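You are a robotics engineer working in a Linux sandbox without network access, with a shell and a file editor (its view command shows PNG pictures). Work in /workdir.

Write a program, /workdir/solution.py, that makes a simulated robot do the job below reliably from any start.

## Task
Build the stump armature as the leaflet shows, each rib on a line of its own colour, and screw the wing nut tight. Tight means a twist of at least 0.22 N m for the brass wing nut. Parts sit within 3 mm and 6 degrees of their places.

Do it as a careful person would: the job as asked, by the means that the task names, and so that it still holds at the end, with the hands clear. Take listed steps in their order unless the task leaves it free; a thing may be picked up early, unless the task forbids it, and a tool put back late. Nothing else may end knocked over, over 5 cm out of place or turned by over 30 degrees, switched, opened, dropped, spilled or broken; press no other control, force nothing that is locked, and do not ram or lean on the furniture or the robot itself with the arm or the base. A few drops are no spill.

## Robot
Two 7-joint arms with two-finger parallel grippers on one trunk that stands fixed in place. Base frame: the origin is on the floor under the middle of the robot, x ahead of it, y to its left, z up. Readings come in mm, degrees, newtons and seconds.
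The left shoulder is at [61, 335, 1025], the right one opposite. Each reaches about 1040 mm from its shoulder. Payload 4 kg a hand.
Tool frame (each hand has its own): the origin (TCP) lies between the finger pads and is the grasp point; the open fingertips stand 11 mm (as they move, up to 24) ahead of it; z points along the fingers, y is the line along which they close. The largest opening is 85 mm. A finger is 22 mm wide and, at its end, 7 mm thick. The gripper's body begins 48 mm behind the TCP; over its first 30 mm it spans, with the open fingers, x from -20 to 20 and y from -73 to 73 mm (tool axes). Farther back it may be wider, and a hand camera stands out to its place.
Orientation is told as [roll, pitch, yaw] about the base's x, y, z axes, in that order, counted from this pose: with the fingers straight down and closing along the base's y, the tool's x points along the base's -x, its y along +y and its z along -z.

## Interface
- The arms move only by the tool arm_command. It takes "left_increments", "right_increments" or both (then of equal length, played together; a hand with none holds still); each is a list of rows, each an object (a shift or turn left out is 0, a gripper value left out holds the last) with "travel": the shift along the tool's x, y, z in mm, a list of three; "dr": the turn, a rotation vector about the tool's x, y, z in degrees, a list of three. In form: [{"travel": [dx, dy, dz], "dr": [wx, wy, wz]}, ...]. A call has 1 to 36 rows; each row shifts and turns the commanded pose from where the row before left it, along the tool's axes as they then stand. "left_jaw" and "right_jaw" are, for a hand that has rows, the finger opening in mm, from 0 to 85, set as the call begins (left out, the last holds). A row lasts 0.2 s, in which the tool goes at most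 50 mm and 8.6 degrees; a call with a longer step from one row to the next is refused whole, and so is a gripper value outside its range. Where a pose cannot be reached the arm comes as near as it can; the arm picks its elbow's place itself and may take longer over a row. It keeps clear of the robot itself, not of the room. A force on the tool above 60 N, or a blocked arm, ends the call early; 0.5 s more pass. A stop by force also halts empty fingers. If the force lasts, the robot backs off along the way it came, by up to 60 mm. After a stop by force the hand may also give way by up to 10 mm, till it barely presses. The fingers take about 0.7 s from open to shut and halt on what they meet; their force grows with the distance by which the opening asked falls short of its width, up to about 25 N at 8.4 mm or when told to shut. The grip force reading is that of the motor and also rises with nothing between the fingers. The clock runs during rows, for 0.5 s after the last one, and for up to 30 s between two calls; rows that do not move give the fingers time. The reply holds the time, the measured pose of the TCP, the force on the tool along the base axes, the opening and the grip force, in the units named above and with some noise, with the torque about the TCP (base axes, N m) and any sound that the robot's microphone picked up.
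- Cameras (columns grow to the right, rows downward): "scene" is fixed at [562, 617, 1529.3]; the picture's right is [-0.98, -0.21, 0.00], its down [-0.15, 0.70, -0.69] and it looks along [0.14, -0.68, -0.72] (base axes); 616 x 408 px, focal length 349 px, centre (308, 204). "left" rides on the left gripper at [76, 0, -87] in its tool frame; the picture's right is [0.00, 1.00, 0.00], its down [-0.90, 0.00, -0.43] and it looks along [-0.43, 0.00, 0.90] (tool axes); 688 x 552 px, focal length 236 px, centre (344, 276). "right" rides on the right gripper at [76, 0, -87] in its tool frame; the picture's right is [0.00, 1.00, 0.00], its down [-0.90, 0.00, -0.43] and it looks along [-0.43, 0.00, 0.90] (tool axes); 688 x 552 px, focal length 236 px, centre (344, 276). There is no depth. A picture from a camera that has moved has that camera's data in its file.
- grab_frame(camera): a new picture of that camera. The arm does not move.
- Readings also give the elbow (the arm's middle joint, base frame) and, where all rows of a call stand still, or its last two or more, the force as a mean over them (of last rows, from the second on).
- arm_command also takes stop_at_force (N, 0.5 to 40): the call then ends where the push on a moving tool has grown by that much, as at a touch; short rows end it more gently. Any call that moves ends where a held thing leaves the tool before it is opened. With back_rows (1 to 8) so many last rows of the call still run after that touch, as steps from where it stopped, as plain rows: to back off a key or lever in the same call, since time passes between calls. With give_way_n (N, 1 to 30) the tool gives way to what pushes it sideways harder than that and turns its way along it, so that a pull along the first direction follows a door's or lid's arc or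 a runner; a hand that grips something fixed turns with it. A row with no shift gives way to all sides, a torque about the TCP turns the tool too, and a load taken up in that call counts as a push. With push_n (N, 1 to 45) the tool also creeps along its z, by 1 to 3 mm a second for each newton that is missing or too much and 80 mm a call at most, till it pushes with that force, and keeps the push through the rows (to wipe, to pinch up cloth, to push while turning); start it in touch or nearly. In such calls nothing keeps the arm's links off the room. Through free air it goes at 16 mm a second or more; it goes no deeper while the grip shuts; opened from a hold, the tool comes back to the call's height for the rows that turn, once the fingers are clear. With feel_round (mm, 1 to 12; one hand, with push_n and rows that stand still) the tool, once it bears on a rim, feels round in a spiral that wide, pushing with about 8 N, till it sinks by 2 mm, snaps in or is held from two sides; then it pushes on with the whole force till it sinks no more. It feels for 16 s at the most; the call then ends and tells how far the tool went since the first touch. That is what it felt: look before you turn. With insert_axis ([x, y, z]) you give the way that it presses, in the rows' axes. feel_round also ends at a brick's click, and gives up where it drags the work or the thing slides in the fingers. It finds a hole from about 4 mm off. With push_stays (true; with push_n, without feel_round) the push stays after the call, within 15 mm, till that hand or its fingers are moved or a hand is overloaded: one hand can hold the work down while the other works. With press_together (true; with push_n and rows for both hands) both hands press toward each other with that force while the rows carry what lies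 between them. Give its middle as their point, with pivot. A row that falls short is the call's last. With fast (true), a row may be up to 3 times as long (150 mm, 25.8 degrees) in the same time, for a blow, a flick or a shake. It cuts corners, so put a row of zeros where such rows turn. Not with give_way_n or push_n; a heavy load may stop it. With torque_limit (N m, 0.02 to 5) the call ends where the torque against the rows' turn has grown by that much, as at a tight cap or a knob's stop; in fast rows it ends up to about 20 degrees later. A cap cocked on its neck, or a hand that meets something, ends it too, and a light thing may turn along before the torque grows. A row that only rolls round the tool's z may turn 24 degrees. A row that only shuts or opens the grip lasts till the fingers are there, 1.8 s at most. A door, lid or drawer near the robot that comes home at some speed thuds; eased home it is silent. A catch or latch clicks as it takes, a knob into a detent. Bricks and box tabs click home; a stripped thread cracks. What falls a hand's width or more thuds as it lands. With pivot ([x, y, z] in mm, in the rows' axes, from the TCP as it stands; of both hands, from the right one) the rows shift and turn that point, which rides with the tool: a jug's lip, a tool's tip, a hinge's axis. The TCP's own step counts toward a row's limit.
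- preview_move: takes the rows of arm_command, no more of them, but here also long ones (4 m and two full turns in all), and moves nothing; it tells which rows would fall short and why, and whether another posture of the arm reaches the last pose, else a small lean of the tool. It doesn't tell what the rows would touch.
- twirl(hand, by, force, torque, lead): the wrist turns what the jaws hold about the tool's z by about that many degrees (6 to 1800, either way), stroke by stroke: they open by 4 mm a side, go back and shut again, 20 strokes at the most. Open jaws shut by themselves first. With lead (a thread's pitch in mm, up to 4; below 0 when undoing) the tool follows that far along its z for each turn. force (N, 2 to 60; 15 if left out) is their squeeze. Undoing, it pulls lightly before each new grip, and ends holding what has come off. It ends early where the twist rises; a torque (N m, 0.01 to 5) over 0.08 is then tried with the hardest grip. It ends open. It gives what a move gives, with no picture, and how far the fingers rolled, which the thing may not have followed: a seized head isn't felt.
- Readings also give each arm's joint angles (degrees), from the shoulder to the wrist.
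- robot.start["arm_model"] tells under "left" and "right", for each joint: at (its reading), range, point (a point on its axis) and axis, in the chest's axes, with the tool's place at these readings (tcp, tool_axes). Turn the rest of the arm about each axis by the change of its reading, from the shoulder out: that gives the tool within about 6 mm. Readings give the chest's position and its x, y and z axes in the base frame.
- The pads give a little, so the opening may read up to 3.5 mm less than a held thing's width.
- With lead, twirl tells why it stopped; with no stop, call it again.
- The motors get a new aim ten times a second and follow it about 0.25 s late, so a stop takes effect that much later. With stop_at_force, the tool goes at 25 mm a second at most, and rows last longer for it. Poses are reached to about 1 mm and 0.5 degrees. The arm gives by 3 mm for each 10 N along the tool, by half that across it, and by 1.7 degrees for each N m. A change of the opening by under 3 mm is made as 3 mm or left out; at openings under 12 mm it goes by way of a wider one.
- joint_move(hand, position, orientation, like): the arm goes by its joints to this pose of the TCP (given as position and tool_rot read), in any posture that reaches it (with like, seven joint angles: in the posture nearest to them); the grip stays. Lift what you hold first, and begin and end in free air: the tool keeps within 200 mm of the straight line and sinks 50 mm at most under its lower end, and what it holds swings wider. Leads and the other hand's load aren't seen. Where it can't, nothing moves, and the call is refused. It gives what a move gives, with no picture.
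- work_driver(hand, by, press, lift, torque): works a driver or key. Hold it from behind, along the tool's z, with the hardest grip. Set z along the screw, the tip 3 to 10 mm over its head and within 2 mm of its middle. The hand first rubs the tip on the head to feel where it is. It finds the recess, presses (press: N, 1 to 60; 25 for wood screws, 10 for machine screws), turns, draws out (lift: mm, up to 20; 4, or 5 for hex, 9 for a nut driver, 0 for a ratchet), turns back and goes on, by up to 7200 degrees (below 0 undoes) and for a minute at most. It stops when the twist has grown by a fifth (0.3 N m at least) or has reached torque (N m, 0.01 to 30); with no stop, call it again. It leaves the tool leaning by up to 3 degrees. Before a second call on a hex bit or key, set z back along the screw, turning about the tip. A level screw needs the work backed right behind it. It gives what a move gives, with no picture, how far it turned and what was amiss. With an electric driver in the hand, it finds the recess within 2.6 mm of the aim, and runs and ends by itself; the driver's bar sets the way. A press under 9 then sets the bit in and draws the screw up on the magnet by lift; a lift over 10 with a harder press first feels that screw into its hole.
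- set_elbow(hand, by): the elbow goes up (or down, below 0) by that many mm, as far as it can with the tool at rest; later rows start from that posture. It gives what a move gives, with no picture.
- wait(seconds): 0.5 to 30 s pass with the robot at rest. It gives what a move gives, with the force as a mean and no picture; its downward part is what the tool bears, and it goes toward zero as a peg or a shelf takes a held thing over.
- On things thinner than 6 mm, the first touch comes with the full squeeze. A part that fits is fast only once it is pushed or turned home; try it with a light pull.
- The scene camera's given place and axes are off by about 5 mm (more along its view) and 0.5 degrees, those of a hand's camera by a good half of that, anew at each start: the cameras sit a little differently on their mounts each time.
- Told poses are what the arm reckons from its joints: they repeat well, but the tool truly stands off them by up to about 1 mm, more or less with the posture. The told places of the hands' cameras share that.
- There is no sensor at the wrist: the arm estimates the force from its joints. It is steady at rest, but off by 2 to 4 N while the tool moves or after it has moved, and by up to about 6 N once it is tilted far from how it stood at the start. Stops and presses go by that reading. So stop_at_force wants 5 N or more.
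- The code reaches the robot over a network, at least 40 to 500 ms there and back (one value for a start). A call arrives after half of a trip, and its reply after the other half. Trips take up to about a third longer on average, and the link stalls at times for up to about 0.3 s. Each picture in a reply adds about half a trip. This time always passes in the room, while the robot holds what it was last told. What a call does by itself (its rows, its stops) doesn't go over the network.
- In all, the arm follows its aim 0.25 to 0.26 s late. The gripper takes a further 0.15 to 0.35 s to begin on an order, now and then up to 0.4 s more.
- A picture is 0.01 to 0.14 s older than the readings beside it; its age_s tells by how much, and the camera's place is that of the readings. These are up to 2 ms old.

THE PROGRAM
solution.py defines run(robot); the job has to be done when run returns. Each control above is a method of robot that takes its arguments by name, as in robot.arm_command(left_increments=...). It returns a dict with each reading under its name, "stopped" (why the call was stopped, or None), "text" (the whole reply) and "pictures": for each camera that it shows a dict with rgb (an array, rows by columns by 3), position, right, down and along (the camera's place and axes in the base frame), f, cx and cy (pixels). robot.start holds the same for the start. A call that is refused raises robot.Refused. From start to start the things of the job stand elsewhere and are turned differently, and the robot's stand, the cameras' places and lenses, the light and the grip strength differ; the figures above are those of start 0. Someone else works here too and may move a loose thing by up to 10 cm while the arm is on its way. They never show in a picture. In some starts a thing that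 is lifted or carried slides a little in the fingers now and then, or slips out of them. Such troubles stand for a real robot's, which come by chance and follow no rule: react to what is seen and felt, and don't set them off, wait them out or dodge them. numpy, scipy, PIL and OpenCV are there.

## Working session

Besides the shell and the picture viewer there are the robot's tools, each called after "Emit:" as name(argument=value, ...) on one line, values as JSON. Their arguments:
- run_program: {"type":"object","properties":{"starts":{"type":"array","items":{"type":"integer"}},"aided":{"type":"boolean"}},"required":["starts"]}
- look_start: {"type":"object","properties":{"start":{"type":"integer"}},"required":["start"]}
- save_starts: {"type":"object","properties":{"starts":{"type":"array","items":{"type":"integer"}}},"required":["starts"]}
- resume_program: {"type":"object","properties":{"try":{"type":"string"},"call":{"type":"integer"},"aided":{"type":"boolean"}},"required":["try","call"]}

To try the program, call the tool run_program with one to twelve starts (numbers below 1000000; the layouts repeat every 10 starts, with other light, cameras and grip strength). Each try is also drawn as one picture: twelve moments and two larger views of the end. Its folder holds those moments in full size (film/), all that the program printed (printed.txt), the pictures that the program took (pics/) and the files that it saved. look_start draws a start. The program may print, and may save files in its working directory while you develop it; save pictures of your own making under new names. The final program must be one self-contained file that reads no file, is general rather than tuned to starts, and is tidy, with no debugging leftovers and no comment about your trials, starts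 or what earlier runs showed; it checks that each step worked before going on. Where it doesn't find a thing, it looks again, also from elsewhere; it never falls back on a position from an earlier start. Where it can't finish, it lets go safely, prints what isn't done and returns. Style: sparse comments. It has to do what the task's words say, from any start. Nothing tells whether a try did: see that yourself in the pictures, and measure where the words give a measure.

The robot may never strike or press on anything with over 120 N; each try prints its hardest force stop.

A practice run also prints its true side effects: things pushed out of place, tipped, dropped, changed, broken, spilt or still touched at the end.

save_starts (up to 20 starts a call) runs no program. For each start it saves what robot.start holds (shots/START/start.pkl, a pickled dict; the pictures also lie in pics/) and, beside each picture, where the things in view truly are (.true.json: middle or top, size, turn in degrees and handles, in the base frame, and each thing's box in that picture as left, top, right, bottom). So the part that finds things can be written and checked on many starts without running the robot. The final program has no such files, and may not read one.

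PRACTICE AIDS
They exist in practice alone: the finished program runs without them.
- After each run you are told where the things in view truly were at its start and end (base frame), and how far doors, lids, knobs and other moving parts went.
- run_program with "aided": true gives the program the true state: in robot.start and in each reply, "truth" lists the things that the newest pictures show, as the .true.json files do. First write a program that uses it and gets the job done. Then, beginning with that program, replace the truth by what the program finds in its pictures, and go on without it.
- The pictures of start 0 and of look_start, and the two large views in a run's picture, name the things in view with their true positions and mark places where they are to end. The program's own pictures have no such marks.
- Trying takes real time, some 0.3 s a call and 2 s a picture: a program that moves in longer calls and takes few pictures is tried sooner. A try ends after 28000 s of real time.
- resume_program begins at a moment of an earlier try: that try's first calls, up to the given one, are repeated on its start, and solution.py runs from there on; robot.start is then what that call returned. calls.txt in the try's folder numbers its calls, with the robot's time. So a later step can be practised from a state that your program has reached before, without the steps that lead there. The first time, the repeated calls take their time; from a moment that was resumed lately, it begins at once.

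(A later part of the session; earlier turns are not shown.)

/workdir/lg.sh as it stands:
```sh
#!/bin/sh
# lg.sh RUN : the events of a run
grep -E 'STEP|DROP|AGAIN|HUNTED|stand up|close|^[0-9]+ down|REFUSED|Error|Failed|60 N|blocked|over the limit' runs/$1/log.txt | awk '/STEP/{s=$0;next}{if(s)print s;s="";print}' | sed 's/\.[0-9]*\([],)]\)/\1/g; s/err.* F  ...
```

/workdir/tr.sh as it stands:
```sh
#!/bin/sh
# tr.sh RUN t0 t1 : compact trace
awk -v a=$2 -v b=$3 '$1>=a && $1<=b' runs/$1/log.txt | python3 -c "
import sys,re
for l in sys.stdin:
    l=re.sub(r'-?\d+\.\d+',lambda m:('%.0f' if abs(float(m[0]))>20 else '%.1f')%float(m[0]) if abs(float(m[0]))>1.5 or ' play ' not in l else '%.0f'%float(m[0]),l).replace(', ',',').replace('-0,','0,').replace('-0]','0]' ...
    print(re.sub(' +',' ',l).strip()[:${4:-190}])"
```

```bash
cd /workdir; grep -h ' fetch ' runs/022*/log.txt runs/019*/log.txt | awk '{print $NF}' | sort -rn | head -8 | tr '\n' ' '; ./tr.sh 025_start79 1225 1400 150 | grep -v 'glimpse' | cut -c1-150 | head -90
```

```text
32.11 32.05 31.85 31.82 31.57 31.56 31.47 31.45 1227 r play [593,-119,985] err 0 0 F [1,2.4,2.0] T -0 w 70 [16,23,-8,95,6,37,-4]
1227 sight [648,-96,764] [1.9,1.4,0.3] 0.1 0.7
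1227 fetch wing nut [567,-410,740] 35 22
1231 r play [567,-410,975] err [0,1,0] 0 F [-2.1,0,0] T 0 w 55 [-14,31,-9,78,5,71,40]
1233 r play [567,-410,825] err [0,0,1] 0 F [-1,1,1] T -0 w 55 [-14,42,-8,90,7,49,39]
1233 spot wing nut [567,-409,740] 122 0.5 0.8
1235 r play [567,-409,795] err [1,0,0] 0 F [0,0,2.3] T 0 w 55 [-13,44,-6,91,6,45,36]
1237 r play [567,-409,765] err [-1,0,-1] 0 F [0,1,1.8] T -0 w 55 [-13,47,-6,92,7,41,36] {'stop_at_force': 8}
1239 r play [567,-409,765] err [-1,0,0] 0 F [0,1,1.9] T -0 w 0 [-13,47,-6,92,7,41,36]
1241 r play [567,-409,765] err [-1,0,0] 0 F [0,1,1.8] T -0 w 55 [-13,47,-6,92,7,41,36]
1243 r play [567,-409,815] err [0,-1,1] 0 F [0,2.0,0] T -0 w 55 [-13,42,-7,90,6,48,36]
1243 AGAIN the wing nut was not gripped
1247 r play [424,-387,855] err [-1,0,0] 0 F [0,1,0] T -0 w 85 [-11,19,-2,129,2,21,-1]
1250 r play [563,-328,855] err [1,0,-1] 0 F [1,1,1.9] T -0 w 85 [2,32,1,104,3,32,-12]
1252 r play [539,-486,855] err 0 0 F [1,1,0] T -0 w 85 [-23,32,-4,104,0,32,11]
1252 pinned wing nut [526,-455,752] 6.5 1.2
1252 pinned wing nut [526,-455,751] 0.0 1.3
1252 pinned wing nut [526,-455,751] 0.0 1.3
1269 r play [386,-418,855] err 0 0 F [0,1,2.1] T -0 w 85 [-18,16,-3,134,4,18,-4]
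1273 r play [532,-373,855] err [-1,-1,0] 0 F [1.6,1,1] T -0 w 85 [-5,29,-2,110,7,30,-17]
1276 r play [491,-528,855] err [1,1,-2] 0 F [-1,0,0] T -0 w 85 [-32,30,-8,109,4,30,8]
1276 pinned wing nut [527,-454,751] 0.0 1.2
1276 HUNTED wing nut [527,-454,751] 0.0 truth []
1276 fetch wing nut [527,-454,740] 39 -24
1282 r play [527,-454,975] err 0 0 F [0,2.1,0] T -0 w 55 [-28,29,-20,84,10,69,45]
1285 r play [527,-454,825] err [-1,-1,0] 0 F [0,1,1] T -0 w 55 [-26,40,-17,96,15,46,41]
1285 spot wing nut [526,-454,740] 129 0.5 0.8
1287 r play [526,-454,795] err 0 0 F [-1,1,0] T -0 w 55 [-25,42,-16,98,16,42,41]
1289 r play [526,-454,765] err [-1,0,0] 0 F [0,1,2.0] T 0 w 55 [-24,46,-15,99,17,38,40] {'stop_at_force': 8}
1291 r play [526,-454,765] err 0 0 F [0,1,2.0] T 0 w 40 [-24,46,-15,99,17,38,40]
1296 r play [648,-256,974] err [-1,0,-1] 0 F [1,1,1] T -0 w 40 [-9,47,-39,57,28,84,99]
1296 held wing nut [-0.5,0.0,3.6] [0.0,2.2,-0.0] 0.8 [136,59,51,49]
1296 sight [646,-97,765] [-1.3,-1.3,0.5] 0.1 0.8
1300 r play [646,-98,970] err [0,0,1.7] 0 F [0,-1.6,0] T -0 w 40 [10,53,-38,45,31,89,86]
1300 held wing nut [0.1,0.0,-0.3] [-0.2,-0.2,0.1] 0.8 [138,133,64,46]
1302 r play [646,-98,956] err 0 0 F [-1,-1.6,0] T -0 w 40 [10,53,-37,47,31,87,85]
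1304 r play [646,-97,938] err [0,0,12.6] 0 F [0,-2,1] T -0 w 40 [10,53,-37,48,31,86,85] {'stop_at_force': 5} STOP 7 F changed by as much as
1322 r play [646,-97,951] err 0 0 F [0,1,7.3] T -0 w 40 [10,53,-36,48,30,86,86] {'push_n': 6,'feel_round': 4,'insert_axis': [0,0,1]}
1322 nut down [-0.5,0.4,164]
1326 r play [646,-97,950] err [1,-2,-1] 0 F [1.8,-1,5.0] T 0 w 40 [22,50,-1,48,3,83,-81]
1328 r play [646,-97,960] err [1,-1,-11.3] 0 F [2.1,0,1] T 0 w 40 [22,50,-1,48,3,83,-81] {'stop_at_force': 6} STOP 5 F changed by as much as
1330 r play [647,-98,949] err [-1,1,0] 0 F [0,0,1] T -0 w 56 [22,49,-1,48,3,83,-81]
1330 STEP 16
1333 r play [646,-97,952] err [-1.6,1.6,1] 0 F [1,1,1] T -0 w 56 [15,50,-19,48,15,83,3]
1339 r play [645,-96,952] err [1,-1.8,0] 0 F [2.2,1,0] T -0 w 18.1 [21,49,-1,48,1,82,-80] {'torque_limit': 0}
1344 r play [645,-96,952] err [0,-1,-1] 0 F [-1,1.9,1] T -0 w 54 [5,58,-55,48,44,90,86]
1350 r play [645,-96,952] err [3.5,-1,-1] [-1,0,94] F [1.6,1,1] T -0 w 18.1 [8,54,-40,47,32,86,0] {'torque_limit': 0} STOP 15 the torque grew by the a
1351 r play [648,-97,951] err 0 0 F [2,0,1] T -0 w 18.1 [8,54,-39,47,31,86,-3]
1353 r play [648,-97,951] err 0 0 F [1,0,1.9] T -0 w 18.1 [9,54,-39,47,31,86,-6]
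1355 r play [648,-97,951] err 0 0 F [2.2,-1,1.9] T -0 w 18.1 [9,54,-38,47,30,86,-8]
1356 r play [648,-97,951] err 0 0 F [3.1,0,1.8] T -0 w 18.1 [9,53,-38,48,30,85,-11]
1356 sight [648,-96,765] [1.7,1.4,0.0] -0.0 0.8
1356 twist 0.2 -0.3 -0.0
1360 r play [648,-97,951] err [0,-1,0] 0 F [3.3,0,2.1] T -0 w 18.1 [9,53,-37,48,29,85,-14]
1361 r play [648,-97,951] err [0,-1,0] 0 F [3.6,1,2.1] T -0 w 18.1 [9,53,-36,48,29,85,-17]
1363 r play [648,-97,951] err [0,-1,0] 0 F [3.1,1,2.2] T 0 w 18.1 [9,53,-36,48,28,85,-20]
1365 r play [648,-97,951] err [0,-1,0] 0 F [3.0,1,2.2] T 0 w 18.1 [9,53,-35,48,28,84,-22]
1365 sight [648,-96,765] [0.4,-0.3,-0.0] -0.0 0.8
1365 twist 0.2 -0.3 -0.0
1368 r play [648,-97,951] err [0,-1,0] 0 F [2.2,0,1] T -0 w 18.1 [10,53,-34,48,27,84,-25]
1370 r play [648,-97,951] err [0,-1,0] 0 F [-1,-1.9,2] T -0 w 18.1 [10,52,-34,48,26,84,-28]
1372 r play [648,-97,951] err [0,-1,0] 0 F [0,-2.4,1] T -0 w 18.1 [10,52,-33,48,26,84,-31]
1373 r play [648,-97,951] err [0,-1,0] 0 F [0,-4.2,1] T -0 w 18.1 [10,52,-32,48,26,84,-33]
1373 sight [648,-96,764] [-0.1,-0.0,-0.1] -0.0 0.8
1373 twist 0.2 -0.3 -0.1
1376 r play [648,-97,951] err [0,-1,0] 0 F [1,-2.6,2] T -0 w 18.1 [10,52,-32,48,25,84,-36]
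1378 r play [648,-97,951] err [0,-1.6,0] 0 F [1,-2.9,2.8] T 0 w 18.1 [11,52,-31,48,24,84,-39]
1380 r play [648,-97,951] err [0,-1.7,0] 0 F [2.5,-3.2,1.7] T 0 w 17.8 [11,52,-30,48,24,84,-42]
1382 r play [648,-97,951] err [0,-1.8,0] 0 F [2.2,-3.2,1] T -0 w 17.8 [11,52,-30,48,24,84,-44]
1382 sight [649,-97,765] [0.3,-0.3,0.1] 0.0 0.8
1382 twist 0.3 -0.3 -0.0
1384 r play [648,-97,951] err [0,-1.9,0] 0 F [1,-4.0,1.8] T -0 w 17.8 [11,52,-29,48,23,83,-47]
1386 r play [648,-97,951] err [0,-2.0,0] 0 F [0,-4.7,1] T 0 w 17.8 [11,52,-30,48,24,84,-51]
1388 r play [648,-97,951] err [0,-2.1,0] 0 F [1,-3.7,1.7] T -0 w 17.8 [11,52,-30,48,23,84,-54]
1390 r play [648,-97,951] err [0,-2.3,0] 0 F [-2,-4.9,1] T -0 w 17.8 [11,52,-29,48,23,84,-56]
1390 sight [648,-97,764] [-0.0,-0.2,-0.1] -0.1 0.8
1390 twist 0.2 -0.3 -0.1
1393 r play [648,-97,951] err [0,-2.3,0] 0 F [-1,-4.6,1.6] T -0 w 17.8 [12,52,-28,48,22,84,-59]
1394 r play [648,-97,951] err [0,-2.3,0] 0 F [-1.6,-3.6,1] T -0 w 17.8 [12,52,-27,48,22,84,-62]
1396 r play [648,-97,951] err [0,-2.4,0] 0 F [0,-3.3,1] T -0 w 17.8 [12,51,-27,48,21,84,-64]
1398 r play [648,-97,951] err [0,-2.6,0] 0 F [1.8,-3.8,1] T -0 w 17.8 [12,51,-26,48,21,84,-67]
1398 sight [649,-97,765] [0.1,-0.1,0.1] 0.0 0.8
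1398 twist 0.1 -0.3 -0.0
```

```bash
cd /workdir; awk '$1>=1326 && $1<=1358' runs/025_start79/log.txt | cut -c1-220; grep 'twist' runs/025_start79/log.txt | awk '{printf "%s ",$3}'; echo; for d in runs/022* runs/025_start7[1368]; do echo -n "$(basename $d) idle T: "; awk '/STEP 16/{f=1} /STEP 17/{f=0} f' $d/log.txt | grep torque_limit | sed 's/.* T \([-0-9.]*\) w .*}\(.\{0,8\}\).*/\1\2/' | sed 's/ stopped/!/' | tr -d ' ' | tr '\n' ' '; echo -n " | "; grep twist $d/log.txt | awk '{printf "%s ",$3}'; echo; done
```

```text
1326    r play [645.8, -97.0, 950.1] err [0.9, -1.5, -1.3] [-0.1, 0.4, 0.3] F [1.8, -0.6, 5.0] T 0.13 w 39.6 [22, 50, -1, 48, 3, 83, -81]   
1328    r play [645.8, -97.0, 960.1] err [0.9, -1.4, -11.3] [-0.1, 0.4, 0.3] F [2.1, -0.4, 0.7] T 0.1 w 39.6 [22, 50, -1, 48, 3, 83, -81] {'stop_at_force': 6} stopped in row 5 (right hand): the force on the tool changed 
1330    r play [646.7, -98.4, 948.8] err [-1.4, 1.4, -0.1] [0.0, 0.0, 0.0] F [0.0, -0.3, 1.0] T -0.12 w 56.2 [22, 49, -1, 48, 3, 83, -81]   
1330 STEP 16
1333    r play [646.3, -97.4, 952.0] err [-1.6, 1.6, 0.6] [0.1, -0.4, -0.1] F [0.6, 0.6, 1.4] T -0.18 w 56.2 [15, 50, -19, 48, 15, 83, 3]   
1339    r play [644.9, -96.0, 952.5] err [1.1, -1.8, -0.1] [-0.3, 0.0, 0.1] F [2.2, 1.2, 0.5] T -0.29 w 18.1 [21, 49, -1, 48, 1, 82, -80] {'torque_limit': 0.3}  
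1344    r play [644.9, -96.0, 951.9] err [-0.0, -0.7, -1.1] [-0.1, 0.1, 0.2] F [-0.7, 1.9, 1.3] T -0.12 w 53.6 [5, 58, -55, 48, 44, 90, 86]   
1350    r play [644.9, -96.0, 951.9] err [3.5, -0.7, -0.9] [-0.8, -0.4, 94.3] F [1.6, 1.4, 0.7] T -0.06 w 18.1 [8, 54, -40, 47, 32, 86, 0] {'torque_limit': 0.3} stopped in row 15 (right hand): the torque grew by the amou
1351    r play [648.4, -96.7, 951.0] err [0.1, 0.0, 0.0] [0.0, 0.0, 0.5] F [1.5, 0.1, 1.1] T -0.09 w 18.1 [8, 54, -39, 47, 31, 86, -3]   
1353    r play [648.4, -96.7, 951.0] err [0.1, -0.2, 0.0] [0.0, 0.0, 0.4] F [0.8, 0.0, 1.9] T -0.2 w 18.1 [9, 54, -39, 47, 31, 86, -6]   
1355    r play [648.4, -96.7, 951.0] err [0.2, -0.3, 0.0] [0.0, -0.1, 0.3] F [2.2, -0.7, 1.9] T -0.13 w 18.1 [9, 54, -38, 47, 30, 86, -8]   
1356    r play [648.4, -96.7, 951.0] err [0.2, -0.5, 0.0] [0.3, -0.0, 0.1] F [3.1, -0.5, 1.8] T -0.08 w 18.1 [9, 53, -38, 48, 30, 85, -11]   
1356 sight [648.0, -96.0, 764.6] [1.7, 1.4, 0.0] -0.02 0.79
1356 twist 0.16 -0.29 -0.02
0.16 0.25 0.22 0.35 0.16 0.15 0.24 0.21 0.26 0.14 0.2 0.2 0.24 0.16 0.27 0.2 0.24 0.24 0.24 0.29 0.24 0.14 0.11 0.28 0.17 0.24 0.16 0.24 0.04 -0.03 -0.09 -0.19 
022_start50 idle T: 0.0 0.12 0.01! -0.03 0.06 0.03 0.01 -0.02 -0.02 0.15 0.11 -0.02! 0.01!  | 0.01 0.21 0.15 -0.02 0.29 0.29 0.54 
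022_start51 idle T: 0.12 0.17 0.2 0.2 0.11 0.25 0.15 0.18! 0.19 0.26 0.11 0.18 -0.02! 0.04!  | 0.05 0.22 0.17 0.16 -0.09 0.28 0.5 
022_start52 idle T: 0.1 0.16 -0.03 -0.01! -0.07! 0.22 0.17 0.03 -0.09 0.01! 0.12 -0.14! -0.02 -0.1 0.01 0.35!  | -0.13 -0.15 -0.05 -0.12 0.35 0.41 
022_start53 idle T: -0.09 0.01 0.1 0.03 -0.04 -0.03 0.13 -0.1 -0.12 0.07 -0.14 -0.04! -0.26!  | 0.13 0.18 0.28 0.22 0.28 0.38 0.28 0.23 0.07 0.27 0.39 0.4 
022_start54 idle T:  | 
022_start55 idle T: -0.15 -0.08! -0.13 -0.14 -0.27 0.05 -0.15 -0.12! 0.02 -0.07! -0.2 -0.19 -0.12 -0.18! -0.25!  | 0.07 0.06 0.03 0.19 0.24 0.25 0.16 0.15 0.03 0.24 0.29 0.48 
022_start56 idle T: -0.06 0.14 -0.02 0.06 -0.13 0.07 -0.02 -0.03 0.1 0.17 0.04 -0.18! -0.07!  | 0.23 0.18 0.09 0.2 0.26 0.46 
022_start57 idle T: 0.03 0.01 -0.02 -0.04 -0.04 0.08 -0.02 -0.05 0.03 -0.08 -0.08 -0.1!  | 0.24 0.35 0.54 
022_start58 idle T: 0.06 0.01 0.0 0.04 0.07 0.01 -0.02 0.04 0.07 0.05 0.07 -0.09! 0.17!  | 0.21 0.29 0.15 0.06 0.51 0.73 
022_start59 idle T: -0.04! -0.08 0.08 0.1 -0.17 -0.16 -0.05! -0.16 -0.17 0.0! -0.24 -0.2 -0.15 -0.02! -0.02! 0.03 0.0!  | -0.03 -0.01 0.13 0.11 0.1 0.0 0.09 0.4 0.54 
025_start71 idle T: 0.15 0.11 0.11 0.13 0.09 0.03 0.01 0.15! 0.21 0.07 0.17 0.11 0.13! 0.02!  | 0.04 0.15 0.1 -0.01 0.1 0.27 0.4 0.45 
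025_start73 idle T: -0.05 -0.04 0.1 -0.18 0.04 -0.1 0.04 -0.2! -0.02 0.03 -0.08! -0.05 0.04 -0.14! -0.24!  | -0.02 -0.07 0.22 0.22 0.21 0.18 0.01 0.3 0.46 
025_start76 idle T: 0.08 0.07 0.07 0.06 -0.07 0.04 0.02 -0.1 0.05 -0.08 0.0 0.08!  | 0.2 0.29 0.29 0.55 
025_start78 idle T: 0.02 -0.07 0.0 0.19 -0.2 0.11 0.05! 0.18 0.09 -0.02 -0.02! -0.14 0.0 -0.11! 0.05!  | 0.12 -0.05 0.01 0.13 0.07 0.29 0.33 0.59 
```

```bash
cd /workdir; ./lg.sh 025_start72 150 | sed -n 5,40p; t=$(grep -m1 'met something' runs/025_start72/log.txt | cut -d' ' -f1); ./tr.sh 025_start72 $((t-28)) $((t+14)) 190
```

```text
169 stand up spacer [648, 42, 750] 89.5 cost 3.14 [635, 39, 766] [0, 0, -0] [-0, -0, -0] to [575, 400, 740] -172.37 0.0
182 close [0, -0, 0] 0.83
190 REFUSED [577, 384, 913] [19, 26, 17, 108, 31, 29, 105] [20, 55, 0, 73, 49, 90, -136] it found no way there; nothing moved
190 REFUSED [577, 384, 913] [19, 26, 17, 108, 31, 29, 105] [30, 56, 18, 73, 37, 83, -129] it found no way there; nothing moved
190 REFUSED [577, 384, 913] [19, 26, 17, 108, 31, 29, 105] [38, 59, 35, 73, 25, 78, -120] it found no way there; nothing moved
190 REFUSED [577, 384, 913] [19, 26, 17, 108, 31, 29, 105] [11, 56, -18, 73, 59, 98, -142] it found no way there; nothing moved
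212 down [-0, 1, -0]
320 STEP 7
337 DROP small disc 11 [680, 73, 795]
339 AGAIN the small disc slipped out
346 HUNTED small disc [675, 98, 752] 0.0 truth [(676, 98, 752)]
505 STEP 10
518 DROP red rib 10 [695, -166, 809]
520 AGAIN the red rib slipped out
531 HUNTED red rib [711, -187, 787] 54.55 truth [(713, -187, 787)]
564 stand up red rib [711, -187, 787] 54.55 cost 5.0 [687, -173, 811] [-0, 0, -0] [0, -0, -0] to [561, -523, 740] -68.97 0.0
575 close [-0, 0, -0] 0.91
582    r play [558, -548, 987]  F [1, -10, 15] T -0.26 w 48.4 [0, 58, 1, 51, -31, 81, -68]  stopped in row 6 (right hand): the arm was blocked; the co
582 AGAIN the arm met something on its way
590 down [0, -3, 23]
602 stand up red rib [711, -186, 786] 54.55 cost 5.12 [687, -172, 811] [-0, 0, -0] [0, -0, -0] to [561, -523, 740] -68.97 0.0
613 close [0, 0, 0] 0.28
613 AGAIN the red rib is not where it was
663 HUNTED red rib [714, -192, 791] 42.01 truth [(715, -192, 791)]
669 stand up red rib [714, -192, 791] 42.01 cost 0.82 [692, -183, 824] [-0, 0, -1] [0, -0, -0] to [552, -528, 740] -53.97 0.0
678 close [-0, 0, -0] 0.87
696 down [0, -0, -0]
756 AGAIN a rib did not go into its slots
769 down [0, 0, 0]
832 STEP 11
890 AGAIN a rib did not go into its slots
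902 down [0, 0, 19]
907 AGAIN the blue rib is not where it was
914 HUNTED blue rib [753, -412, 811] 0.0 truth [(754, -412, 811)]
1102 STEP 14
1128 DROP cap 9 [671, 45, 911]
564 r play [520,-370,1000] err 0 0 F [1,0,0] T -0 w 85 [-6,11,1,108,-4,42,10]
564 stand up red rib [712,-187,787] 55 cost 5.0 [688,-174,812] [-0.0,0.5,-0.9] [0.3,-0.8,-0.5] to [561,-524,740] -69 0.0
567 r play [520,-370,1050] err [0,-1,0] 0 F [1,1,1] T -0 w 85 [-6,8,1,101,-4,51,9]
572 r jump [688,-174,1050] err [0.1,0.1,-0.7] [-0.2,0.1,-0.1] F [-0.6,-0.5,1.4] T -0.1 w 85 [0,49,1,38,-31,94,-75]
573 r play [688,-174,975] err 0 0 F [-1,1,1] T -0 w 58 [0,50,0,50,-31,83,-69]
575 r play [688,-174,857] err 0 0 F [-1,0,1] T -0 w 58 [-1,56,-1,59,-32,69,-60]
575 close [-0.4,0.7,-0.1] 0.9
576 r play [684,-174,842] err [0,-1,0] 0 F [-1,0,0] T -0 w 58 [-1,57,-1,61,-33,67,-59]
578 r play [687,-173,812] err 0 0 F [0,0,1] T -0 w 58 [-1,60,-1,61,-33,65,-58] {'stop_at_force': 8}
580 r play [687,-173,812] err [0,0,1] 0 F [-1,0,3.2] T -0 w 48 [-1,60,-1,61,-33,65,-58]
582 r play [559,-549,988] err [116,366,-104] [1,7.5,37] F [1,-10.3,15.7] T -0 w 48 [0,58,1,51,-31,81,-68] STOP 6 the arm was blocked; the commanded pose is n
582 AGAIN the arm met something on its way
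584 r play [687,-173,963] err [-4.4,8.2,-27] [0,2.1,0] F [0,1,1] T -0 w 48 [1,59,1,38,-30,93,-75]
586 r jump [687,-173,963] err [0.3,-0.7,0.1] [0.2,-0.1,0.2] F [-0.8,1.6,-0.2] T -0.2 w 48 [0,51,0,51,-31,81,-68]
587 r play [687,-173,838] err [1,-1,1] 0 F [-1,-2.9,4.2] T -0 w 48 [-1,58,-1,60,-33,67,-59]
589 r play [687,-173,803] err [1,-3.1,34] 0 F [0,-3.1,2.4] T -0 w 48 [-1,58,-1,60,-33,67,-59] {'stop_at_force': 5} STOP 5 F changed by as much as
590 r play [687,-173,803] err [1,-3.5,33] 0 F [0,-2.2,1] T -0 w 48 [-1,58,-1,60,-33,67,-59] {'stop_at_force': 7} STOP 5 F changed by as much as
590 down [0.7,-3.5,23]
592 r play [688,-176,836] err [-1,3.3,0] 0 F [-2.1,1,0] T -0 w 67 [-1,58,-1,60,-33,67,-59]
593 r play [689,-202,949] err [-2,3.1,1] 0 F 0 T -0 w 67 [-2,51,0,52,-31,81,-65]
596 r play [688,-199,1050] err 0 0 F [0,2,1] T -0 w 67 [-2,50,0,37,-31,95,-74]
```

```bash
cd /workdir; f(){ ./tr.sh 025_start$1 $2 $3 150 | grep -E 'fetch|spot|deck|sight|square|placed|AGAIN|STEP|DROP|down'; }; echo == 72; f 72 690 905; echo == 70;  t=$(grep -m1 'did not go into' runs/025_start70/log.txt | cut -d' ' -f1); f 70 $((t-95)) $((t+190))
```

```text
== 72
696 down [0.3,-0.2,-0.1]
698 fetch red rib [552,-528,740] -54 -17.8
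707 spot red rib [551,-531,740] -54 0.6 0.9
716 sight [670,-115,764] [-13.2,-9.1,0.2] -9.8 0.9
725 deck 21 in [34,0.1,20]
726 sight [669,-115,764] [-0.6,0.0,-0.0] 0.1 1.0
734 deck 22 in [34,0.6,22]
736 sight [669,-115,764] [0.2,-0.1,0.0] 0.1 1.0
744 deck 21 in [34,0.8,20]
746 sight [669,-115,764] [-0.1,0.1,-0.0] 0.0 1.0
755 deck 21 in [34,0.7,21]
756 AGAIN a rib did not go into its slots
769 down [0.1,0.1,0.1]
771 fetch red rib [551,-531,740] -54 -18.4
774 spot red rib [550,-532,740] -54 0.6 0.9
782 sight [669,-115,764] [0.0,-0.0,0.0] 0.0 1.0
791 deck 22 in [34,0.8,21]
792 sight [669,-115,764] [0.1,0.3,0.0] -0.0 1.0
800 deck 22 in [34,0.9,21]
801 sight [669,-115,764] [-0.1,-0.2,-0.0] 0.0 1.0
808 deck 21 in [33,0.2,20]
810 sight [669,-115,764] [-0.1,0.0,-0.0] 0.0 1.0
818 deck 1.3 in [23,0.3,0.4]
832 sight [670,-116,764] [0.8,-1.3,-0.2] -0.7 0.7
832 placed red rib [0.4,-0.7,0.0] [0.1,0.1,-0.3] 0.8
832 square 0.7 -0.9
832 STEP 11
832 fetch blue rib [698,-410,746] -1.7 24
836 spot blue rib [697,-411,746] -1.4 0.6 0.9
851 sight [671,-116,764] [0.9,0.6,0.2] -0.1 0.7
859 deck 20 in [30,0.6,20]
860 sight [671,-116,764] [0.0,-0.4,0.0] -0.1 0.7
869 deck 21 in [29,0.7,20]
870 sight [676,-117,764] [5.3,-0.8,0.0] 2.1 0.7
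880 deck 19.7 in [40,0.7,19.6]
881 sight [675,-117,764] [-0.7,0.2,-0.0] -0.4 0.7
888 deck 20 in [30,1.1,20]
890 AGAIN a rib did not go into its slots
902 down [0.2,0.4,19.7]
904 fetch blue rib [697,-411,746] -1.4 -26
== 70
248 sight [674,-113,764] [-0.2,0.6,0.0] -0.0 0.8
263 sight [673,-113,764] [-0.4,-0.2,0.0] 0.1 0.7
263 placed small disc [0.1,-0.3,0.0] [0.0,0.0,-0.1] 0.8
263 STEP 8
275 sight [673,-114,764] [-0.1,-0.9,-0.0] 0.1 0.8
275 fetch red rib [715,-302,746] -0.6 17.6
280 spot red rib [715,-303,746] -0.3 0.7 0.9
296 sight [673,-114,764] [-0.2,0.6,0.1] -0.0 1.0
305 deck 22 in [28,-0.2,22]
307 sight [673,-114,764] [0.1,0.1,0.0] 0.0 1.0
315 deck 22 in [28,-0.2,22]
317 sight [673,-113,764] [0.1,0.2,0.0] -0.0 1.0
326 deck 21 in [29,-0.3,22]
327 sight [673,-114,764] [0.1,-0.2,-0.0] 0.0 1.0
337 deck 21 in [29,-0.6,22]
338 AGAIN a rib did not go into its slots
354 down [0.3,0.2,21]
358 fetch red rib [715,-303,746] -0.3 -32
360 AGAIN the red rib is not where it was
368 fetch red rib [739,-303,746] 0.0 -32
394 spot red rib [739,-304,746] 0.3 0.6 0.9
410 sight [673,-114,764] [-0.2,0.1,-0.0] 0.0 1.0
421 deck 0.8 in [23,0.0,0.3]
437 sight [673,-114,764] [0.1,-1.0,-0.1] 0.0 0.8
437 placed red rib [-0.5,-0.7,0.0] [-0.2,0.4,-0.0] 0.9
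437 square 0.0 0.0
437 STEP 9
437 fetch red rib [714,-348,746] -0.9 20
442 spot red rib [714,-349,746] -0.3 0.7 0.8
454 sight [673,-114,764] [0.2,0.2,0.1] -0.0 1.0
462 deck 35 in [29,0.4,34]
463 sight [673,-114,764] [0.1,-0.1,0.0] -0.0 1.0
470 deck 33 in [29,0.7,33]
471 sight [673,-114,764] [-0.0,0.1,0.0] 0.0 1.0
480 deck 29 in [30,0.0,29]
482 sight [673,-114,764] [-0.2,-0.0,0.0] 0.0 1.0
491 deck 28 in [29,0.5,27]
492 AGAIN a rib did not go into its slots
502 down [0.4,-0.3,24]
505 fetch red rib [714,-349,746] -0.3 -30
508 spot red rib [707,-350,746] -0.6 0.6 0.9
520 sight [673,-114,764] [0.1,-0.1,-0.0] 0.0 1.0
```

```bash
cd /workdir; ./tr.sh 025_start72 716 726 170;  ./tr.sh 025_start72 810 818 170; echo; ./tr.sh 025_start72 851 860 170; echo; ./tr.sh 025_start70 282 306 170; echo; ./tr.sh 025_start70 444 463 170; ./tr.sh 025_start70 492 502 170
```

```text
716 r play [679,-206,921] err [0,0,-1] 0 F [-1,0,0] T -0 w 8.8 [21,54,12,46,2,84,-106]
716 sight [670,-115,764] [-13.2,-9.1,0.2] -9.8 0.9
718 r play [649,-211,897] err [0,0,1] 0 F [0,-1,1] T -0 w 8.8 [23,51,14,56,0,79,-115]
720 r play [649,-211,863] err [0,0,33] 0 F [-1,-1.7,1] T -0 w 8.8 [23,52,14,55,0,79,-115] {'stop_at_force': 6} STOP 5 F changed by as much as
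720 r play [650,-207,896] err [-1,0,1] 0 F [-1,-2.0,2.6] T -0 w 8.8 [23,51,14,56,0,78,-115]
721 r play [650,-207,896] err [0,-1,0] 0 F [-1,-1.8,2.6] T -0 w 8.8 [23,52,14,55,0,80,-115]
722 r play [650,-207,896] err [0,-1,0] 0 F [-1,-1,2.5] T -0 w 8.8 [23,52,14,55,0,80,-115]
725 r play [657,-173,896] err [-2.8,-12.4,-1] 0 F [-2.1,-1.7,1] T -0 w 8.8 [24,53,14,52,-1,81,-117] {'stop_at_force': 7} STOP 7 F changed by as much as
725 deck 21 in [34,0.1,20]
726 r play [649,-213,921] err [0,1,0] 0 F [0,0,-1] T -0 w 8.8 [22,50,15,53,0,83,-114]
726 sight [669,-115,764] [-0.6,0.0,-0.0] 0.1 1.0
810 r play [649,-214,920] err [-1.6,0,1] 0 F [0,-1,0] T -0 w 8.8 [24,50,17,55,-2,81,-113]
810 sight [669,-115,764] [-0.1,0.0,-0.0] 0.0 1.0
811 r play [649,-212,896] err 0 0 F [0,0,1] T -0 w 8.8 [24,51,17,57,-3,78,-113]
814 r play [649,-212,862] err [1,0,12.5] 0 F [0,-1,1.7] T 0 w 8.8 [24,52,17,58,-3,75,-113] {'stop_at_force': 6} STOP 12 F changed by as much as
815 r play [650,-208,876] err 0 0 F [0,-2.6,1] T -0 w 8.8 [24,53,18,57,-3,77,-114]
818 r play [657,-174,876] err [0,-1,-1] 0 F [0,-4.6,-1.7] T -0 w 8.8 [26,56,18,51,-4,81,-117] {'stop_at_force': 7}
818 deck 1.3 in [23,0.3,0.4]

851 r play [693,-19.0,921] err [0,0,-1] 0 F [-1,-1,0] T -0 w 8.8 [19,58,-9,38,-2,78,53]
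851 sight [671,-116,764] [0.9,0.6,0.2] -0.1 0.7
853 r play [693,-20,897] err [0,0,-1] 0 F [-1,-1,1] T -0 w 8.8 [19,58,-9,41,-2,74,54]
854 r play [693,-20,863] err [0,1,32] 0 F [0,-2,1.8] T -0 w 8.8 [19,58,-9,41,-2,74,54] {'stop_at_force': 6} STOP 6 F changed by as much as
856 r play [692,-24,895] err 0 0 F [0,1,0] T -0 w 8.8 [18,57,-9,43,-2,72,54]
856 r play [692,-24,895] err 0 0 F [0,1,0] T -0 w 8.8 [18,57,-9,43,-2,72,54]
859 r play [684,-58,895] err [1,7.3,0] [1,0,0] F [1,2.5,0] T -0 w 8.8 [15,55,-10,49,-2,69,57] {'stop_at_force': 7} STOP 8 F changed by as much as
859 deck 20 in [30,0.6,20]
860 r play [694,-18.4,921] err [2,0,0] 0 F [-1,-1.8,1] T -0 w 8.8 [19,58,-9,36,-1,79,53]
860 sight [671,-116,764] [0.0,-0.4,0.0] -0.1 0.7

282 r play [753,-303,887] err 0 0 F [1,1,0] T -0 w 22 [2,52,-1,56,1,60,-3]
284 r play [753,-303,857] err 0 0 F [0,1,0] T -0 w 22 [2,54,-1,58,1,57,-3] {'stop_at_force': 8}
286 r play [753,-303,857] err 0 0 F [0,1,0] T -0 w 8.9 [2,54,-1,58,1,57,-3]
296 r play [579,-79,921] err [-1,0,-1] 0 F [0,2.0,-1] T 0 w 8.9 [9,52,-32,55,15,85,126]
296 sight [673,-114,764] [-0.2,0.6,0.1] -0.0 1.0
298 r play [581,-79,897] err [0,0,1] 0 F [1,0,0] T 0 w 8.9 [9,54,-31,56,16,82,125]
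299 r play [581,-79,863] err [0,1,33] 0 F [0,-1,0] T 0 w 8.9 [9,54,-31,56,16,82,125] {'stop_at_force': 6} STOP 5 F changed by as much as
300 r play [585,-80,897] err [-1,-1,0] 0 F [0,1,0] T 0 w 8.9 [9,55,-31,55,16,83,127]
301 r play [585,-80,897] err [0,-1,0] 0 F [0,0,1] T -0 w 8.9 [9,55,-31,55,16,84,127]
302 r play [585,-80,897] err [0,1,-1] 0 F [0,1,0] T -0 w 8.9 [9,54,-31,55,16,83,126]
305 r play [618,-93,897] err [-7.0,3.2,0] 0 F [-2.5,1.8,0] T 0 w 8.9 [9,58,-30,48,16,87,128] {'stop_at_force': 7} STOP 8 F changed by as much as
305 deck 22 in [28,-0.2,22]

444 r play [752,-350,887] err [-1,0,0] 0 F [1,0,0] T -0 w 22 [0,52,5,56,-5,60,4]
446 r play [752,-350,857] err [0,0,-1] 0 F [1,-1,0] T -0 w 22 [0,53,5,59,-5,57,4] {'stop_at_force': 8}
447 r play [752,-350,857] err 0 0 F [1,1,0] T -0 w 9.2 [0,53,5,59,-5,57,4]
454 r play [750,-52,921] err [1,0,0] 0 F [1,1,-1] T -0 w 8.9 [20,61,0,30,-4,78,19]
454 sight [673,-114,764] [0.2,0.2,0.1] -0.0 1.0
456 r play [749,-53,897] err [2.8,1.8,13.4] [0,-1,0] F [1.8,2.2,12.8] T -0 w 8.9 [20,61,0,32,-4,75,20]
457 r play [749,-53,863] err [4.4,2.1,47] [0,-1,0] F [1,1,-1] T -0 w 8.9 [20,61,0,33,-4,74,20] {'stop_at_force': 6} STOP 5 F changed by as much as
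458 r play [746,-55,910] err 0 0 F [1,1.7,-1] T -0 w 8.9 [20,60,-1,35,-4,74,20]
462 r play [719,-77,910] err [5.6,5.0,0] 0 F [2,1,-1] T -0 w 8.9 [19,54,-1,47,-4,67,21] {'stop_at_force': 7} STOP 8 F changed by as much as
462 deck 35 in [29,0.4,34]
463 r play [750,-51,921] err [0,-1,-1] 0 F [-1,-1,-1] T -0 w 8.9 [20,62,0,29,-4,78,19]
463 sight [673,-114,764] [0.1,-0.1,0.0] -0.0 1.0
492 r play [750,-51,921] err [0,-1,0] 0 F [1,1,-1] T -0 w 8.9 [20,61,-1,30,-3,77,19]
492 AGAIN a rib did not go into its slots
496 r play [752,-350,1007] err [1,1,1] 0 F [0,1,-1] T -0 w 8.9 [-3,49,2,39,-6,80,20]
498 r play [752,-350,882] err 0 0 F [1,1.7,-1] T -0 w 8.9 [0,52,6,57,-6,60,5]
500 r play [752,-350,847] err [0,-1,35] 0 F [1,1.9,0] T -0 w 8.9 [0,52,6,57,-6,59,5] {'stop_at_force': 5} STOP 4 F changed by as much as
502 r play [752,-350,847] err [0,-1,35] 0 F [0,1,0] T -0 w 8.9 [1,52,6,57,-6,59,5] {'stop_at_force': 7} STOP 5 F changed by as much as
502 down [0.4,-0.3,24]
```

```bash
cd /workdir; ./lg.sh 025_start72 200 | sed -n '41,200p' | grep -v REFUSED | cut -c1-210; grep -A14 -h 'twist' runs/022*/log.txt | grep 'placed.*rib' | awk '{print $NF}' | sort -n | head -8 | tr '\n' ' '
```

```text
1130 AGAIN the cap slipped out
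1136 HUNTED cap [674, 49, 754] 0.0 truth []
1419 STEP 17
1427 AGAIN the stub is not where it was
1435 HUNTED stub [625, -261, 748] 88.61 truth [(627, -260, 749)]
1460 close [-0, 0, 0] 0.81
1471 stand up stub [625, -261, 748] 88.61 cost 59.03 [628, -252, 765] [0, 0, -1] [-0, -0, 0] to [584, -539, 749] -23.97 90.0
1483 close [0, 0, 0] 0.78
1507 down [0, -0, 28]
1524 close [-0, 0, 0] 0.37
1533 stand up stub [574, -559, 749] 90.0 cost 11.01 [572, -565, 767] [0, 0, -0] [-0, -0, -0] to [615, -380, 740] -170.05 0.0
1544 close [-0, -0, -0] 0.38
1549 AGAIN the arm met something on its way
1696 HUNTED stub [518, -684, 748] 89.34 truth [(520, -684, 749)]
1712 close [0, 0, -0] 0.88
1726 stand up stub [519, -683, 748] 90.66 cost 59.01 [519, -683, 765] [0, 0, -1] [0, -0, 0] to [565, -580, 749] 156.03 90.0
1730 close [-1, -0, -0] 0.79
1748 down [0, 0, -0]
1756 close [0, -0, 0] 0.79
1765 stand up stub [575, -560, 749] 90.0 cost 4.44 [583, -543, 766] [-0, -0, -0] [-0, -0, 0] to [615, -380, 740] 9.95 0.0
1778 close [-0, 1, -0] 0.9
1802 down [0, -1, 0]
1888 STEP 19
1957 AGAIN a stub did not go onto its pin
1970 down [0, 0, -3]
2048 AGAIN a stub did not go onto its pin
2060 down [0, 0, 0]
2137 AGAIN the stub is not in its place
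2145 HUNTED stub [771, -181, 761] 44.67 truth [(773, -181, 762)]
2168 AGAIN the arm met something on its way
2172 AGAIN the arm met something on its way
2175 AGAIN the arm met something on its way
2178 AGAIN the arm met something on its way
2182 AGAIN the arm met something on its way
    raise Failed('a step kept going wrong')
<run_path>.Failed: a step kept going wrong
0.59 0.61 0.61 0.62 0.62 0.63 0.63 0.67 
```

```bash
cd /workdir; ./tr.sh 025_start72 1486 1510 190; echo; ./tr.sh 025_start72 1544 1550 220; echo; ./tr.sh 025_start72 1888 1925 170 | cut -c1-170; echo; ./tr.sh 025_start72 2145 2173 200
```

```text
1486 r play [629,-252,765] err 0 0 F [-1,0,2.5] T 0 w 31 [9,53,2,78,-2,49,-118] {'stop_at_force': 8}
1487 r play [629,-252,765] err 0 0 F [-1,0,2.8] T -0 w 17.9 [9,53,2,78,-2,49,-118]
1492 r play [571,-569,916] err [0,1,0] 0 F [-1,1,0] T -0 w 17.7 [-20,40,10,72,-7,68,-114]
1503 r jump [571,-569,916] err [0.1,-0.0,-0.1] [-0.0,0.1,-0.0] F [-0.8,-0.5,0.3] T -0.2 w 17.7 [-26,41,0,72,-1,68,92]
1504 r play [571,-569,791] err [-1,-1.9,5.3] 0 F [-3.9,0,11.1] T 0 w 17.7 [-26,49,-1,79,-1,52,93]
1506 r play [571,-569,756] err [0,-1,39] 0 F [-1,-1.7,0] T 0 w 17.9 [-26,49,-1,79,-1,52,92] {'stop_at_force': 5} STOP 3 F changed by as much as
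1507 r play [571,-569,756] err [1,-1,39] 0 F [-2,-1,1] T 0 w 17.9 [-26,49,-1,79,-1,52,92] {'stop_at_force': 7} STOP 3 F changed by as much as
1507 down [0.6,-0.7,29]
1508 r play [572,-570,795] err 0 0 F [-1,-1,1] T 0 w 36 [-26,49,-1,79,-1,52,92]
1510 r play [571,-571,915] err [-1,0,0] 0 F [-1,0,-1] T -0 w 36 [-27,41,-2,72,0,68,92]

1544 r play [572,-566,812] err 0 0 F [-1,0,0] T -0 w 31 [-40,54,0,74,-32,65,-56]
1544 close [-0.1,-0.1,-0.0] 0.4
1545 r play [572,-566,797] err 0 0 F [-1.6,-1.7,3.0] T -0 w 31 [-40,55,0,75,-32,63,-56]
1548 r play [572,-566,767] err [0,0,1] 0 F [-1,0,1] T -0 w 31 [-40,58,0,75,-33,61,-54] {'stop_at_force': 8}
1549 r play [572,-566,767] err [0,0,1] 0 F [-1,0,1] T -0 w 0 [-40,58,0,75,-33,61,-54] STOP 1 the held thing left the tool; the commanded
1549 AGAIN the arm met something on its way

1888 r play [618,-136,985] err 0 0 F [-2.8,0,0] T -0 w 70 [19,25,0,91,0,39,0]
1888 sight [670,-116,764] [-1.7,0.7,-0.3] 1.9 0.8
1888 placed stub [0.2,-0.3,-0.9] [0.1,-0.0,-0.0] 1.0
1888 STEP 19
1888 stub plan 24 40 -33 [0.1,0.1,-1.0]
1888 fetch stub [563,-429,740] -75 23
1894 r play [558,-409,975] err [1,0,-1] 0 F [0,-1.8,1] T 0 w 50 [46,36,50,98,16,50,-88]
1896 r jump [558,-409,975] err [0.2,-0.1,0.0] [0.3,0.2,-0.1] F [-1.9,-0.8,-0.9] T 0.0 w 50 [15,29,2,96,45,63,-113]
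1898 r play [558,-409,834] err 0 0 F [-1,-1,1] T 0 w 50 [18,43,6,103,53,47,-130]
1898 spot stub [562,-430,740] 0.0 0.7 0.8
1900 r play [560,-424,810] err 0 0 F [-1,-1.8,0] T 0 w 31 [18,46,8,104,56,43,-133]
1902 r play [560,-424,780] err 0 0 F [-1,-1,2] T 0 w 31 [19,50,10,104,58,40,-137] {'stop_at_force': 8}
1903 r play [560,-424,780] err 0 0 F [-1,-2,1.9] T 0 w 17.9 [19,50,10,104,58,40,-137]
1908 r play [762,-213,896] err [-1,0,-1] 0 F [-1.8,0,0] T -0 w 17.9 [-3,62,-32,39,22,76,-49]
1908 held stub [0.0,0.0,-0.6] [-0.0,-0.1,0.0] 0.7 [127,109,99,67]
1908 sight [665,-118,764] [-4.6,-1.8,0.4] 5.4 0.7
1911 r play [752,-199,879] err [1,0,2.2] 0 F [0,-2.3,2.1] T -0 w 17.9 [-2,61,-31,44,22,72,-51]
1912 r play [752,-199,879] err [1,0,2.0] 0 F [1.8,-2.7,4.9] T -0 w 17.9 [-2,61,-32,44,22,72,-51]
1913 r play [752,-199,879] err [1,0,2.1] 0 F [2.8,-3.0,6.1] T -0 w 17.9 [-2,61,-31,44,22,72,-51]
1914 r play [738,-185,855] err [14.6,-15.2,26] 0 F [-1,-1,1.8] T -0 w 17.9 [-2,61,-31,44,22,72,-51] {'stop_at_force': 8} STOP 6 F changed by as much as
1914 stub in [-0.5,-1.8,28]
1921 r play [752,-200,881] err [-5.8,7.7,-7.3] [0,-1,0] F [-1,-2,2] T -0 w 17.9 [-2,59,-30,48,22,68,-53] {'push_n': 10,'feel_round': 4,'insert_axis': [-1,0,1]} STOP 3 it 
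1921 stub in [-2.4,0.6,16.0]
1921 stub in [-2.4,0.6,16.0]
1921 stub in [-2.4,0.6,16.0]
1922 r play [761,-207,899] err [0,0,1] 0 F [-2.9,0,0] T -0 w 17.9 [-2,60,-30,40,21,74,-50]
1922 held stub [-0.2,-0.0,0.4] [0.0,0.6,0.0] 0.7 [123,109,68,75]
1922 sight [668,-117,764] [3.2,0.5,0.0] -3.3 0.7
1924 r play [752,-202,878] err [1,-1,1] 0 F [0,-2.3,2.5] T -0 w 17.9 [-2,61,-30,43,20,72,-50]
1925 r play [752,-202,878] err [1,-1,1] 0 F [1.6,-3.4,3.9] T -0 w 17.9 [-2,61,-30,43,21,73,-50]

2145 r play [740,-264,988] err [0,2,0] 0 F [-1.8,-1,1] T -0 w 85 [-4,49,-25,47,19,75,-2]
2145 glimpse stub [769,-179,784] 0.0 0.5
2145 glimpse stub [646,-133,749] 90 0.5
2145 glimpse stub [688,-138,749] 90 0.4
2145 glimpse stub [754,-258,771] 90 0.4
2145 glimpse stub [670,-167,784] 0.0 0.4
2145 glimpse stub [726,-127,771] 90 0.4
2145 pinned stub [772,-181,762] 44 1.3
2145 pinned stub [772,-181,762] 45 1.3
2145 pinned stub [719,-135,764] 31 0.9
2145 pinned stub [718,-135,760] 7.4 0.9
2145 pinned stub [714,-336,766] 69 0.8
2145 HUNTED stub [772,-181,762] 45 truth [(773,-181,762)]
2159 r play [740,-263,1050] err [1,-1,-1] 0 F [-1.6,0,1] T -0 w 85 [-2,49,-25,35,19,87,0]
2166 r jump [735,-134,1050] err [0.4,-0.4,-0.7] [0.0,0.3,0.1] F [-1.7,-0.9,0.3] T -0.0 w 85 [16,48,0,34,0,83,112]
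2167 r play [735,-134,975] err [0,-1,0] 0 F [-1.7,0,-1] T -0 w 85 [16,54,0,34,0,82,112]
2168 r play [735,-134,812] err [-8.0,-6.4,76] [-1.7,1.9,0] F [-1,-1,-5.3] T 0 w 86 [16,68,0,19,1,95,111] STOP 5 F passed its limit at 91
2168 AGAIN the arm met something on its way
2170 r play [735,-134,975] err [1.7,1,2.4] [1.6,-3.3,0] F [-1,0,0] T -0 w 85 [15,50,-2,42,1,75,111]
2172 r play [735,-134,812] err [-5.1,-4.7,75] [-1,1,0] F [3.5,1,-8.4] T -0 w 85 [16,68,-1,18,2,95,111] STOP 5 F passed its limit at 98
2172 AGAIN the arm met something on its way
2173 r play [735,-134,975] err [1,1,1.8] [1,-3.6,0] F [-1,-1,0] T -0 w 85 [15,50,-3,43,2,74,110]
```

```bash
cd /workdir; ./tr.sh 025_start72 905 1425 150 | grep -E 'deck|sight|square|placed|AGAIN|STEP|seat|twist' | cut -c1-80 | paste - - | column -t -s$'\t' | head -50; grep -h ' close ' runs/02[0-5]*/log.txt | awk '{print $NF}' | sort -n | head -14 | tr '\n' ' '
```

```text
0.0 0.0 0.0 0.0 0.01 0.07 0.09 0.16 0.28 0.37 0.38 0.45 0.48 0.54 bash: column: command not found
```

View /workdir/runs/025_start72/film.png

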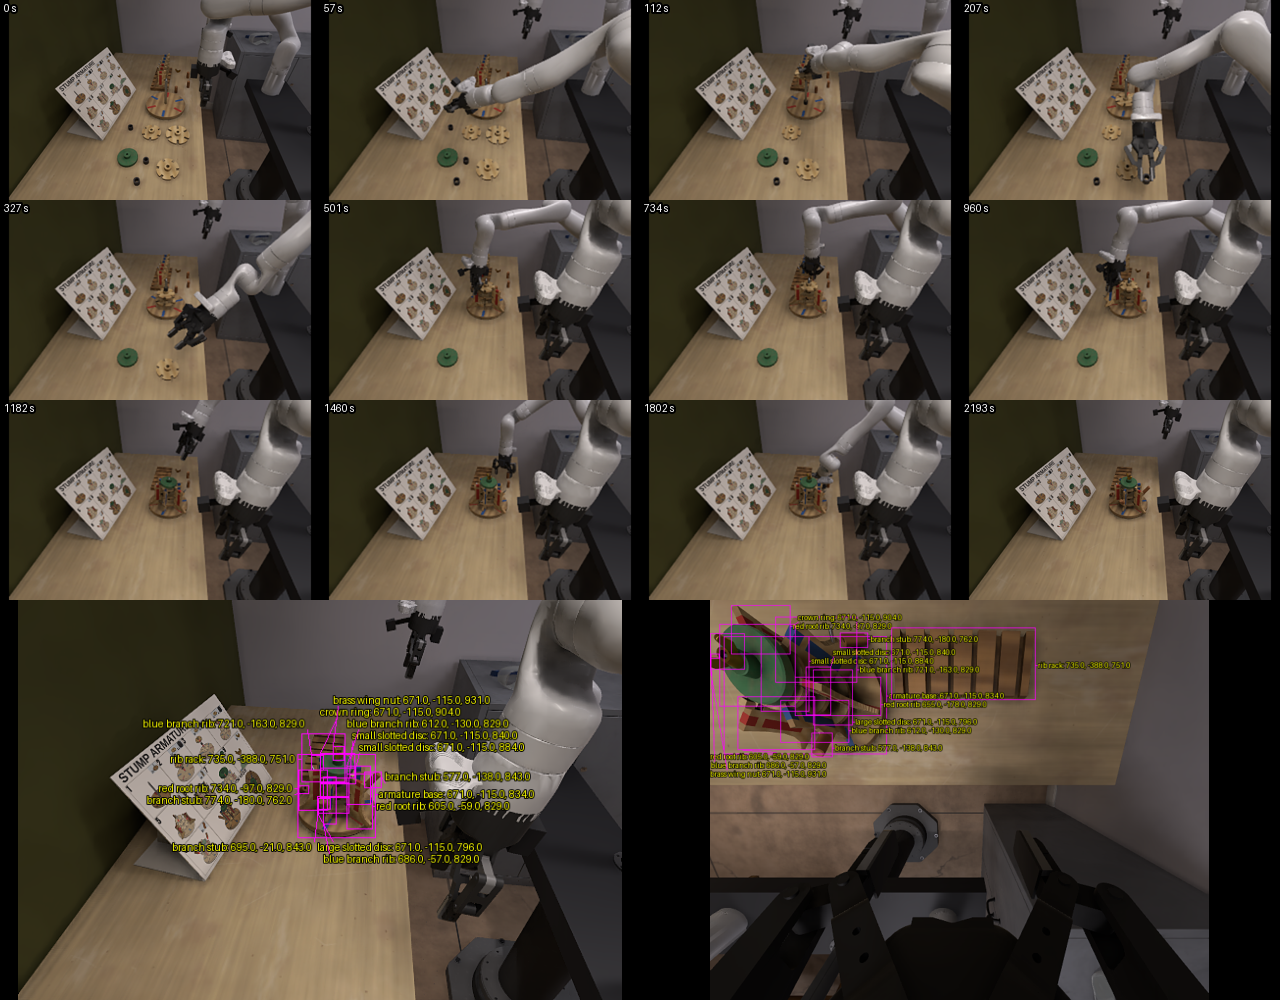

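```bash
cd /workdir; ./tr.sh 025_start72 905 1425 150 | grep -E 'deck|sight|square|placed|AGAIN|STEP|seat' | cut -c1-70 | uniq -f1 | grep -v 'sight \[6[67].,-11.,76.\] \[-\?0\..,-\?0\..,-\?0\..\]' | head -60;  ./tr.sh 025_start72 330 520 150 | grep -E 'deck|square|placed.*rib'
```

```text
907 AGAIN the blue rib is not where it was
962 sight [672,-118,764] [-3.6,-1.0,-0.0] -2.3 0.6
971 deck 0.5 in [26,1.2,0.3]
978 sight [669,-116,764] [-2.5,1.5,-0.2] -0.2 0.7
978 placed blue rib [-0.0,-0.7,0.0] [0.1,-0.1,0.2] 0.8
978 square 1.1 -2.3
989 deck 0.3 in [24,1.0,-0.0]
996 sight [669,-116,764] [-2.5,1.9,-0.1] 2.3 0.7
996 placed blue rib [-0.8,-1.6,0.0] [0.2,0.3,-1.3] 0.9
996 square -1.2 -0.6
996 STEP 12
1022 deck 0.6 in [22,-0.2,0.2]
1039 placed blue rib [-0.7,0.2,0.0] [0.1,0.5,0.5] 0.9
1039 square -0.2 -0.4
1039 STEP 13
1059 deck 23 in [39,-1.8,23]
1068 deck 24 in [28,0.8,23]
1078 deck 22 in [28,1.0,22]
1085 placed blue rib [-0.3,0.3,0.0] [0.1,-0.8,0.6] 0.7
1085 square 1.2 -1.8
1095 deck 0.3 in [22,-0.1,0.0]
1102 placed blue rib [-0.9,-0.5,0.0] [0.4,-0.2,-0.2] 0.7
1102 square -0.4 -1.4
1102 STEP 14
1111 sight [671,-114,764] [1.4,1.4,-0.1] 0.0 0.7
1130 AGAIN the cap slipped out
1163 seat 1.9 [-0.9,-0.7,126]
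1168 placed cap [0.7,-1.5,0.0] [0.0,0.0,0.0] 0.8
1168 STEP 15
1180 sight [670,-116,764] [-1.7,-1.7,0.0] -0.2 0.8
1199 sight [671,-115,764] [1.1,1.1,0.3] 0.1 0.7
1212 STEP 16
1336 sight [671,-116,764] [0.7,-1.4,-0.4] -0.1 0.5
1349 sight [670,-116,764] [-0.5,-1.3,-0.2] -3.3 0.6
1395 sight [670,-116,764] [1.3,0.1,-0.1] 0.2 0.7
1411 placed wing nut [-0.2,-0.3,2.3] [0.0,0.0,2.1] 0.8
1419 sight [670,-116,764] [-1.1,0.0,0.2] -0.2 0.7
1419 placed red rib [-0.8,1.0,0.0] [-0.5,-0.3,-1.0] 0.5
1419 placed red rib [0.2,-0.2,0.0] [0.1,0.1,0.3] 0.8
1419 placed red rib [-0.3,0.5,0.0] [0.1,-0.0,-0.3] 0.8
1419 placed blue rib [0.0,0.2,0.0] [0.1,-0.0,0.4] 0.9
1419 placed blue rib [-0.4,-0.5,0.0] [-0.2,-0.1,0.1] 0.9
1419 placed blue rib [-0.0,-0.9,0.0] [0.6,0.0,2.1] 0.7
1419 STEP 17
432 deck 21 in [28,-0.1,20]
441 deck 22 in [29,-0.6,21]
450 deck 20 in [28,-0.6,20]
460 deck 21 in [28,0.3,20]
473 placed red rib [1.3,0.5,0.0] [-0.1,-0.1,-0.0] 0.7
473 square -0.1 0.7
498 deck 0.6 in [25,-0.4,0.1]
505 placed red rib [0.6,-0.1,0.0] [0.0,-0.0,-0.1] 0.9
505 square 0.0 0.7
```

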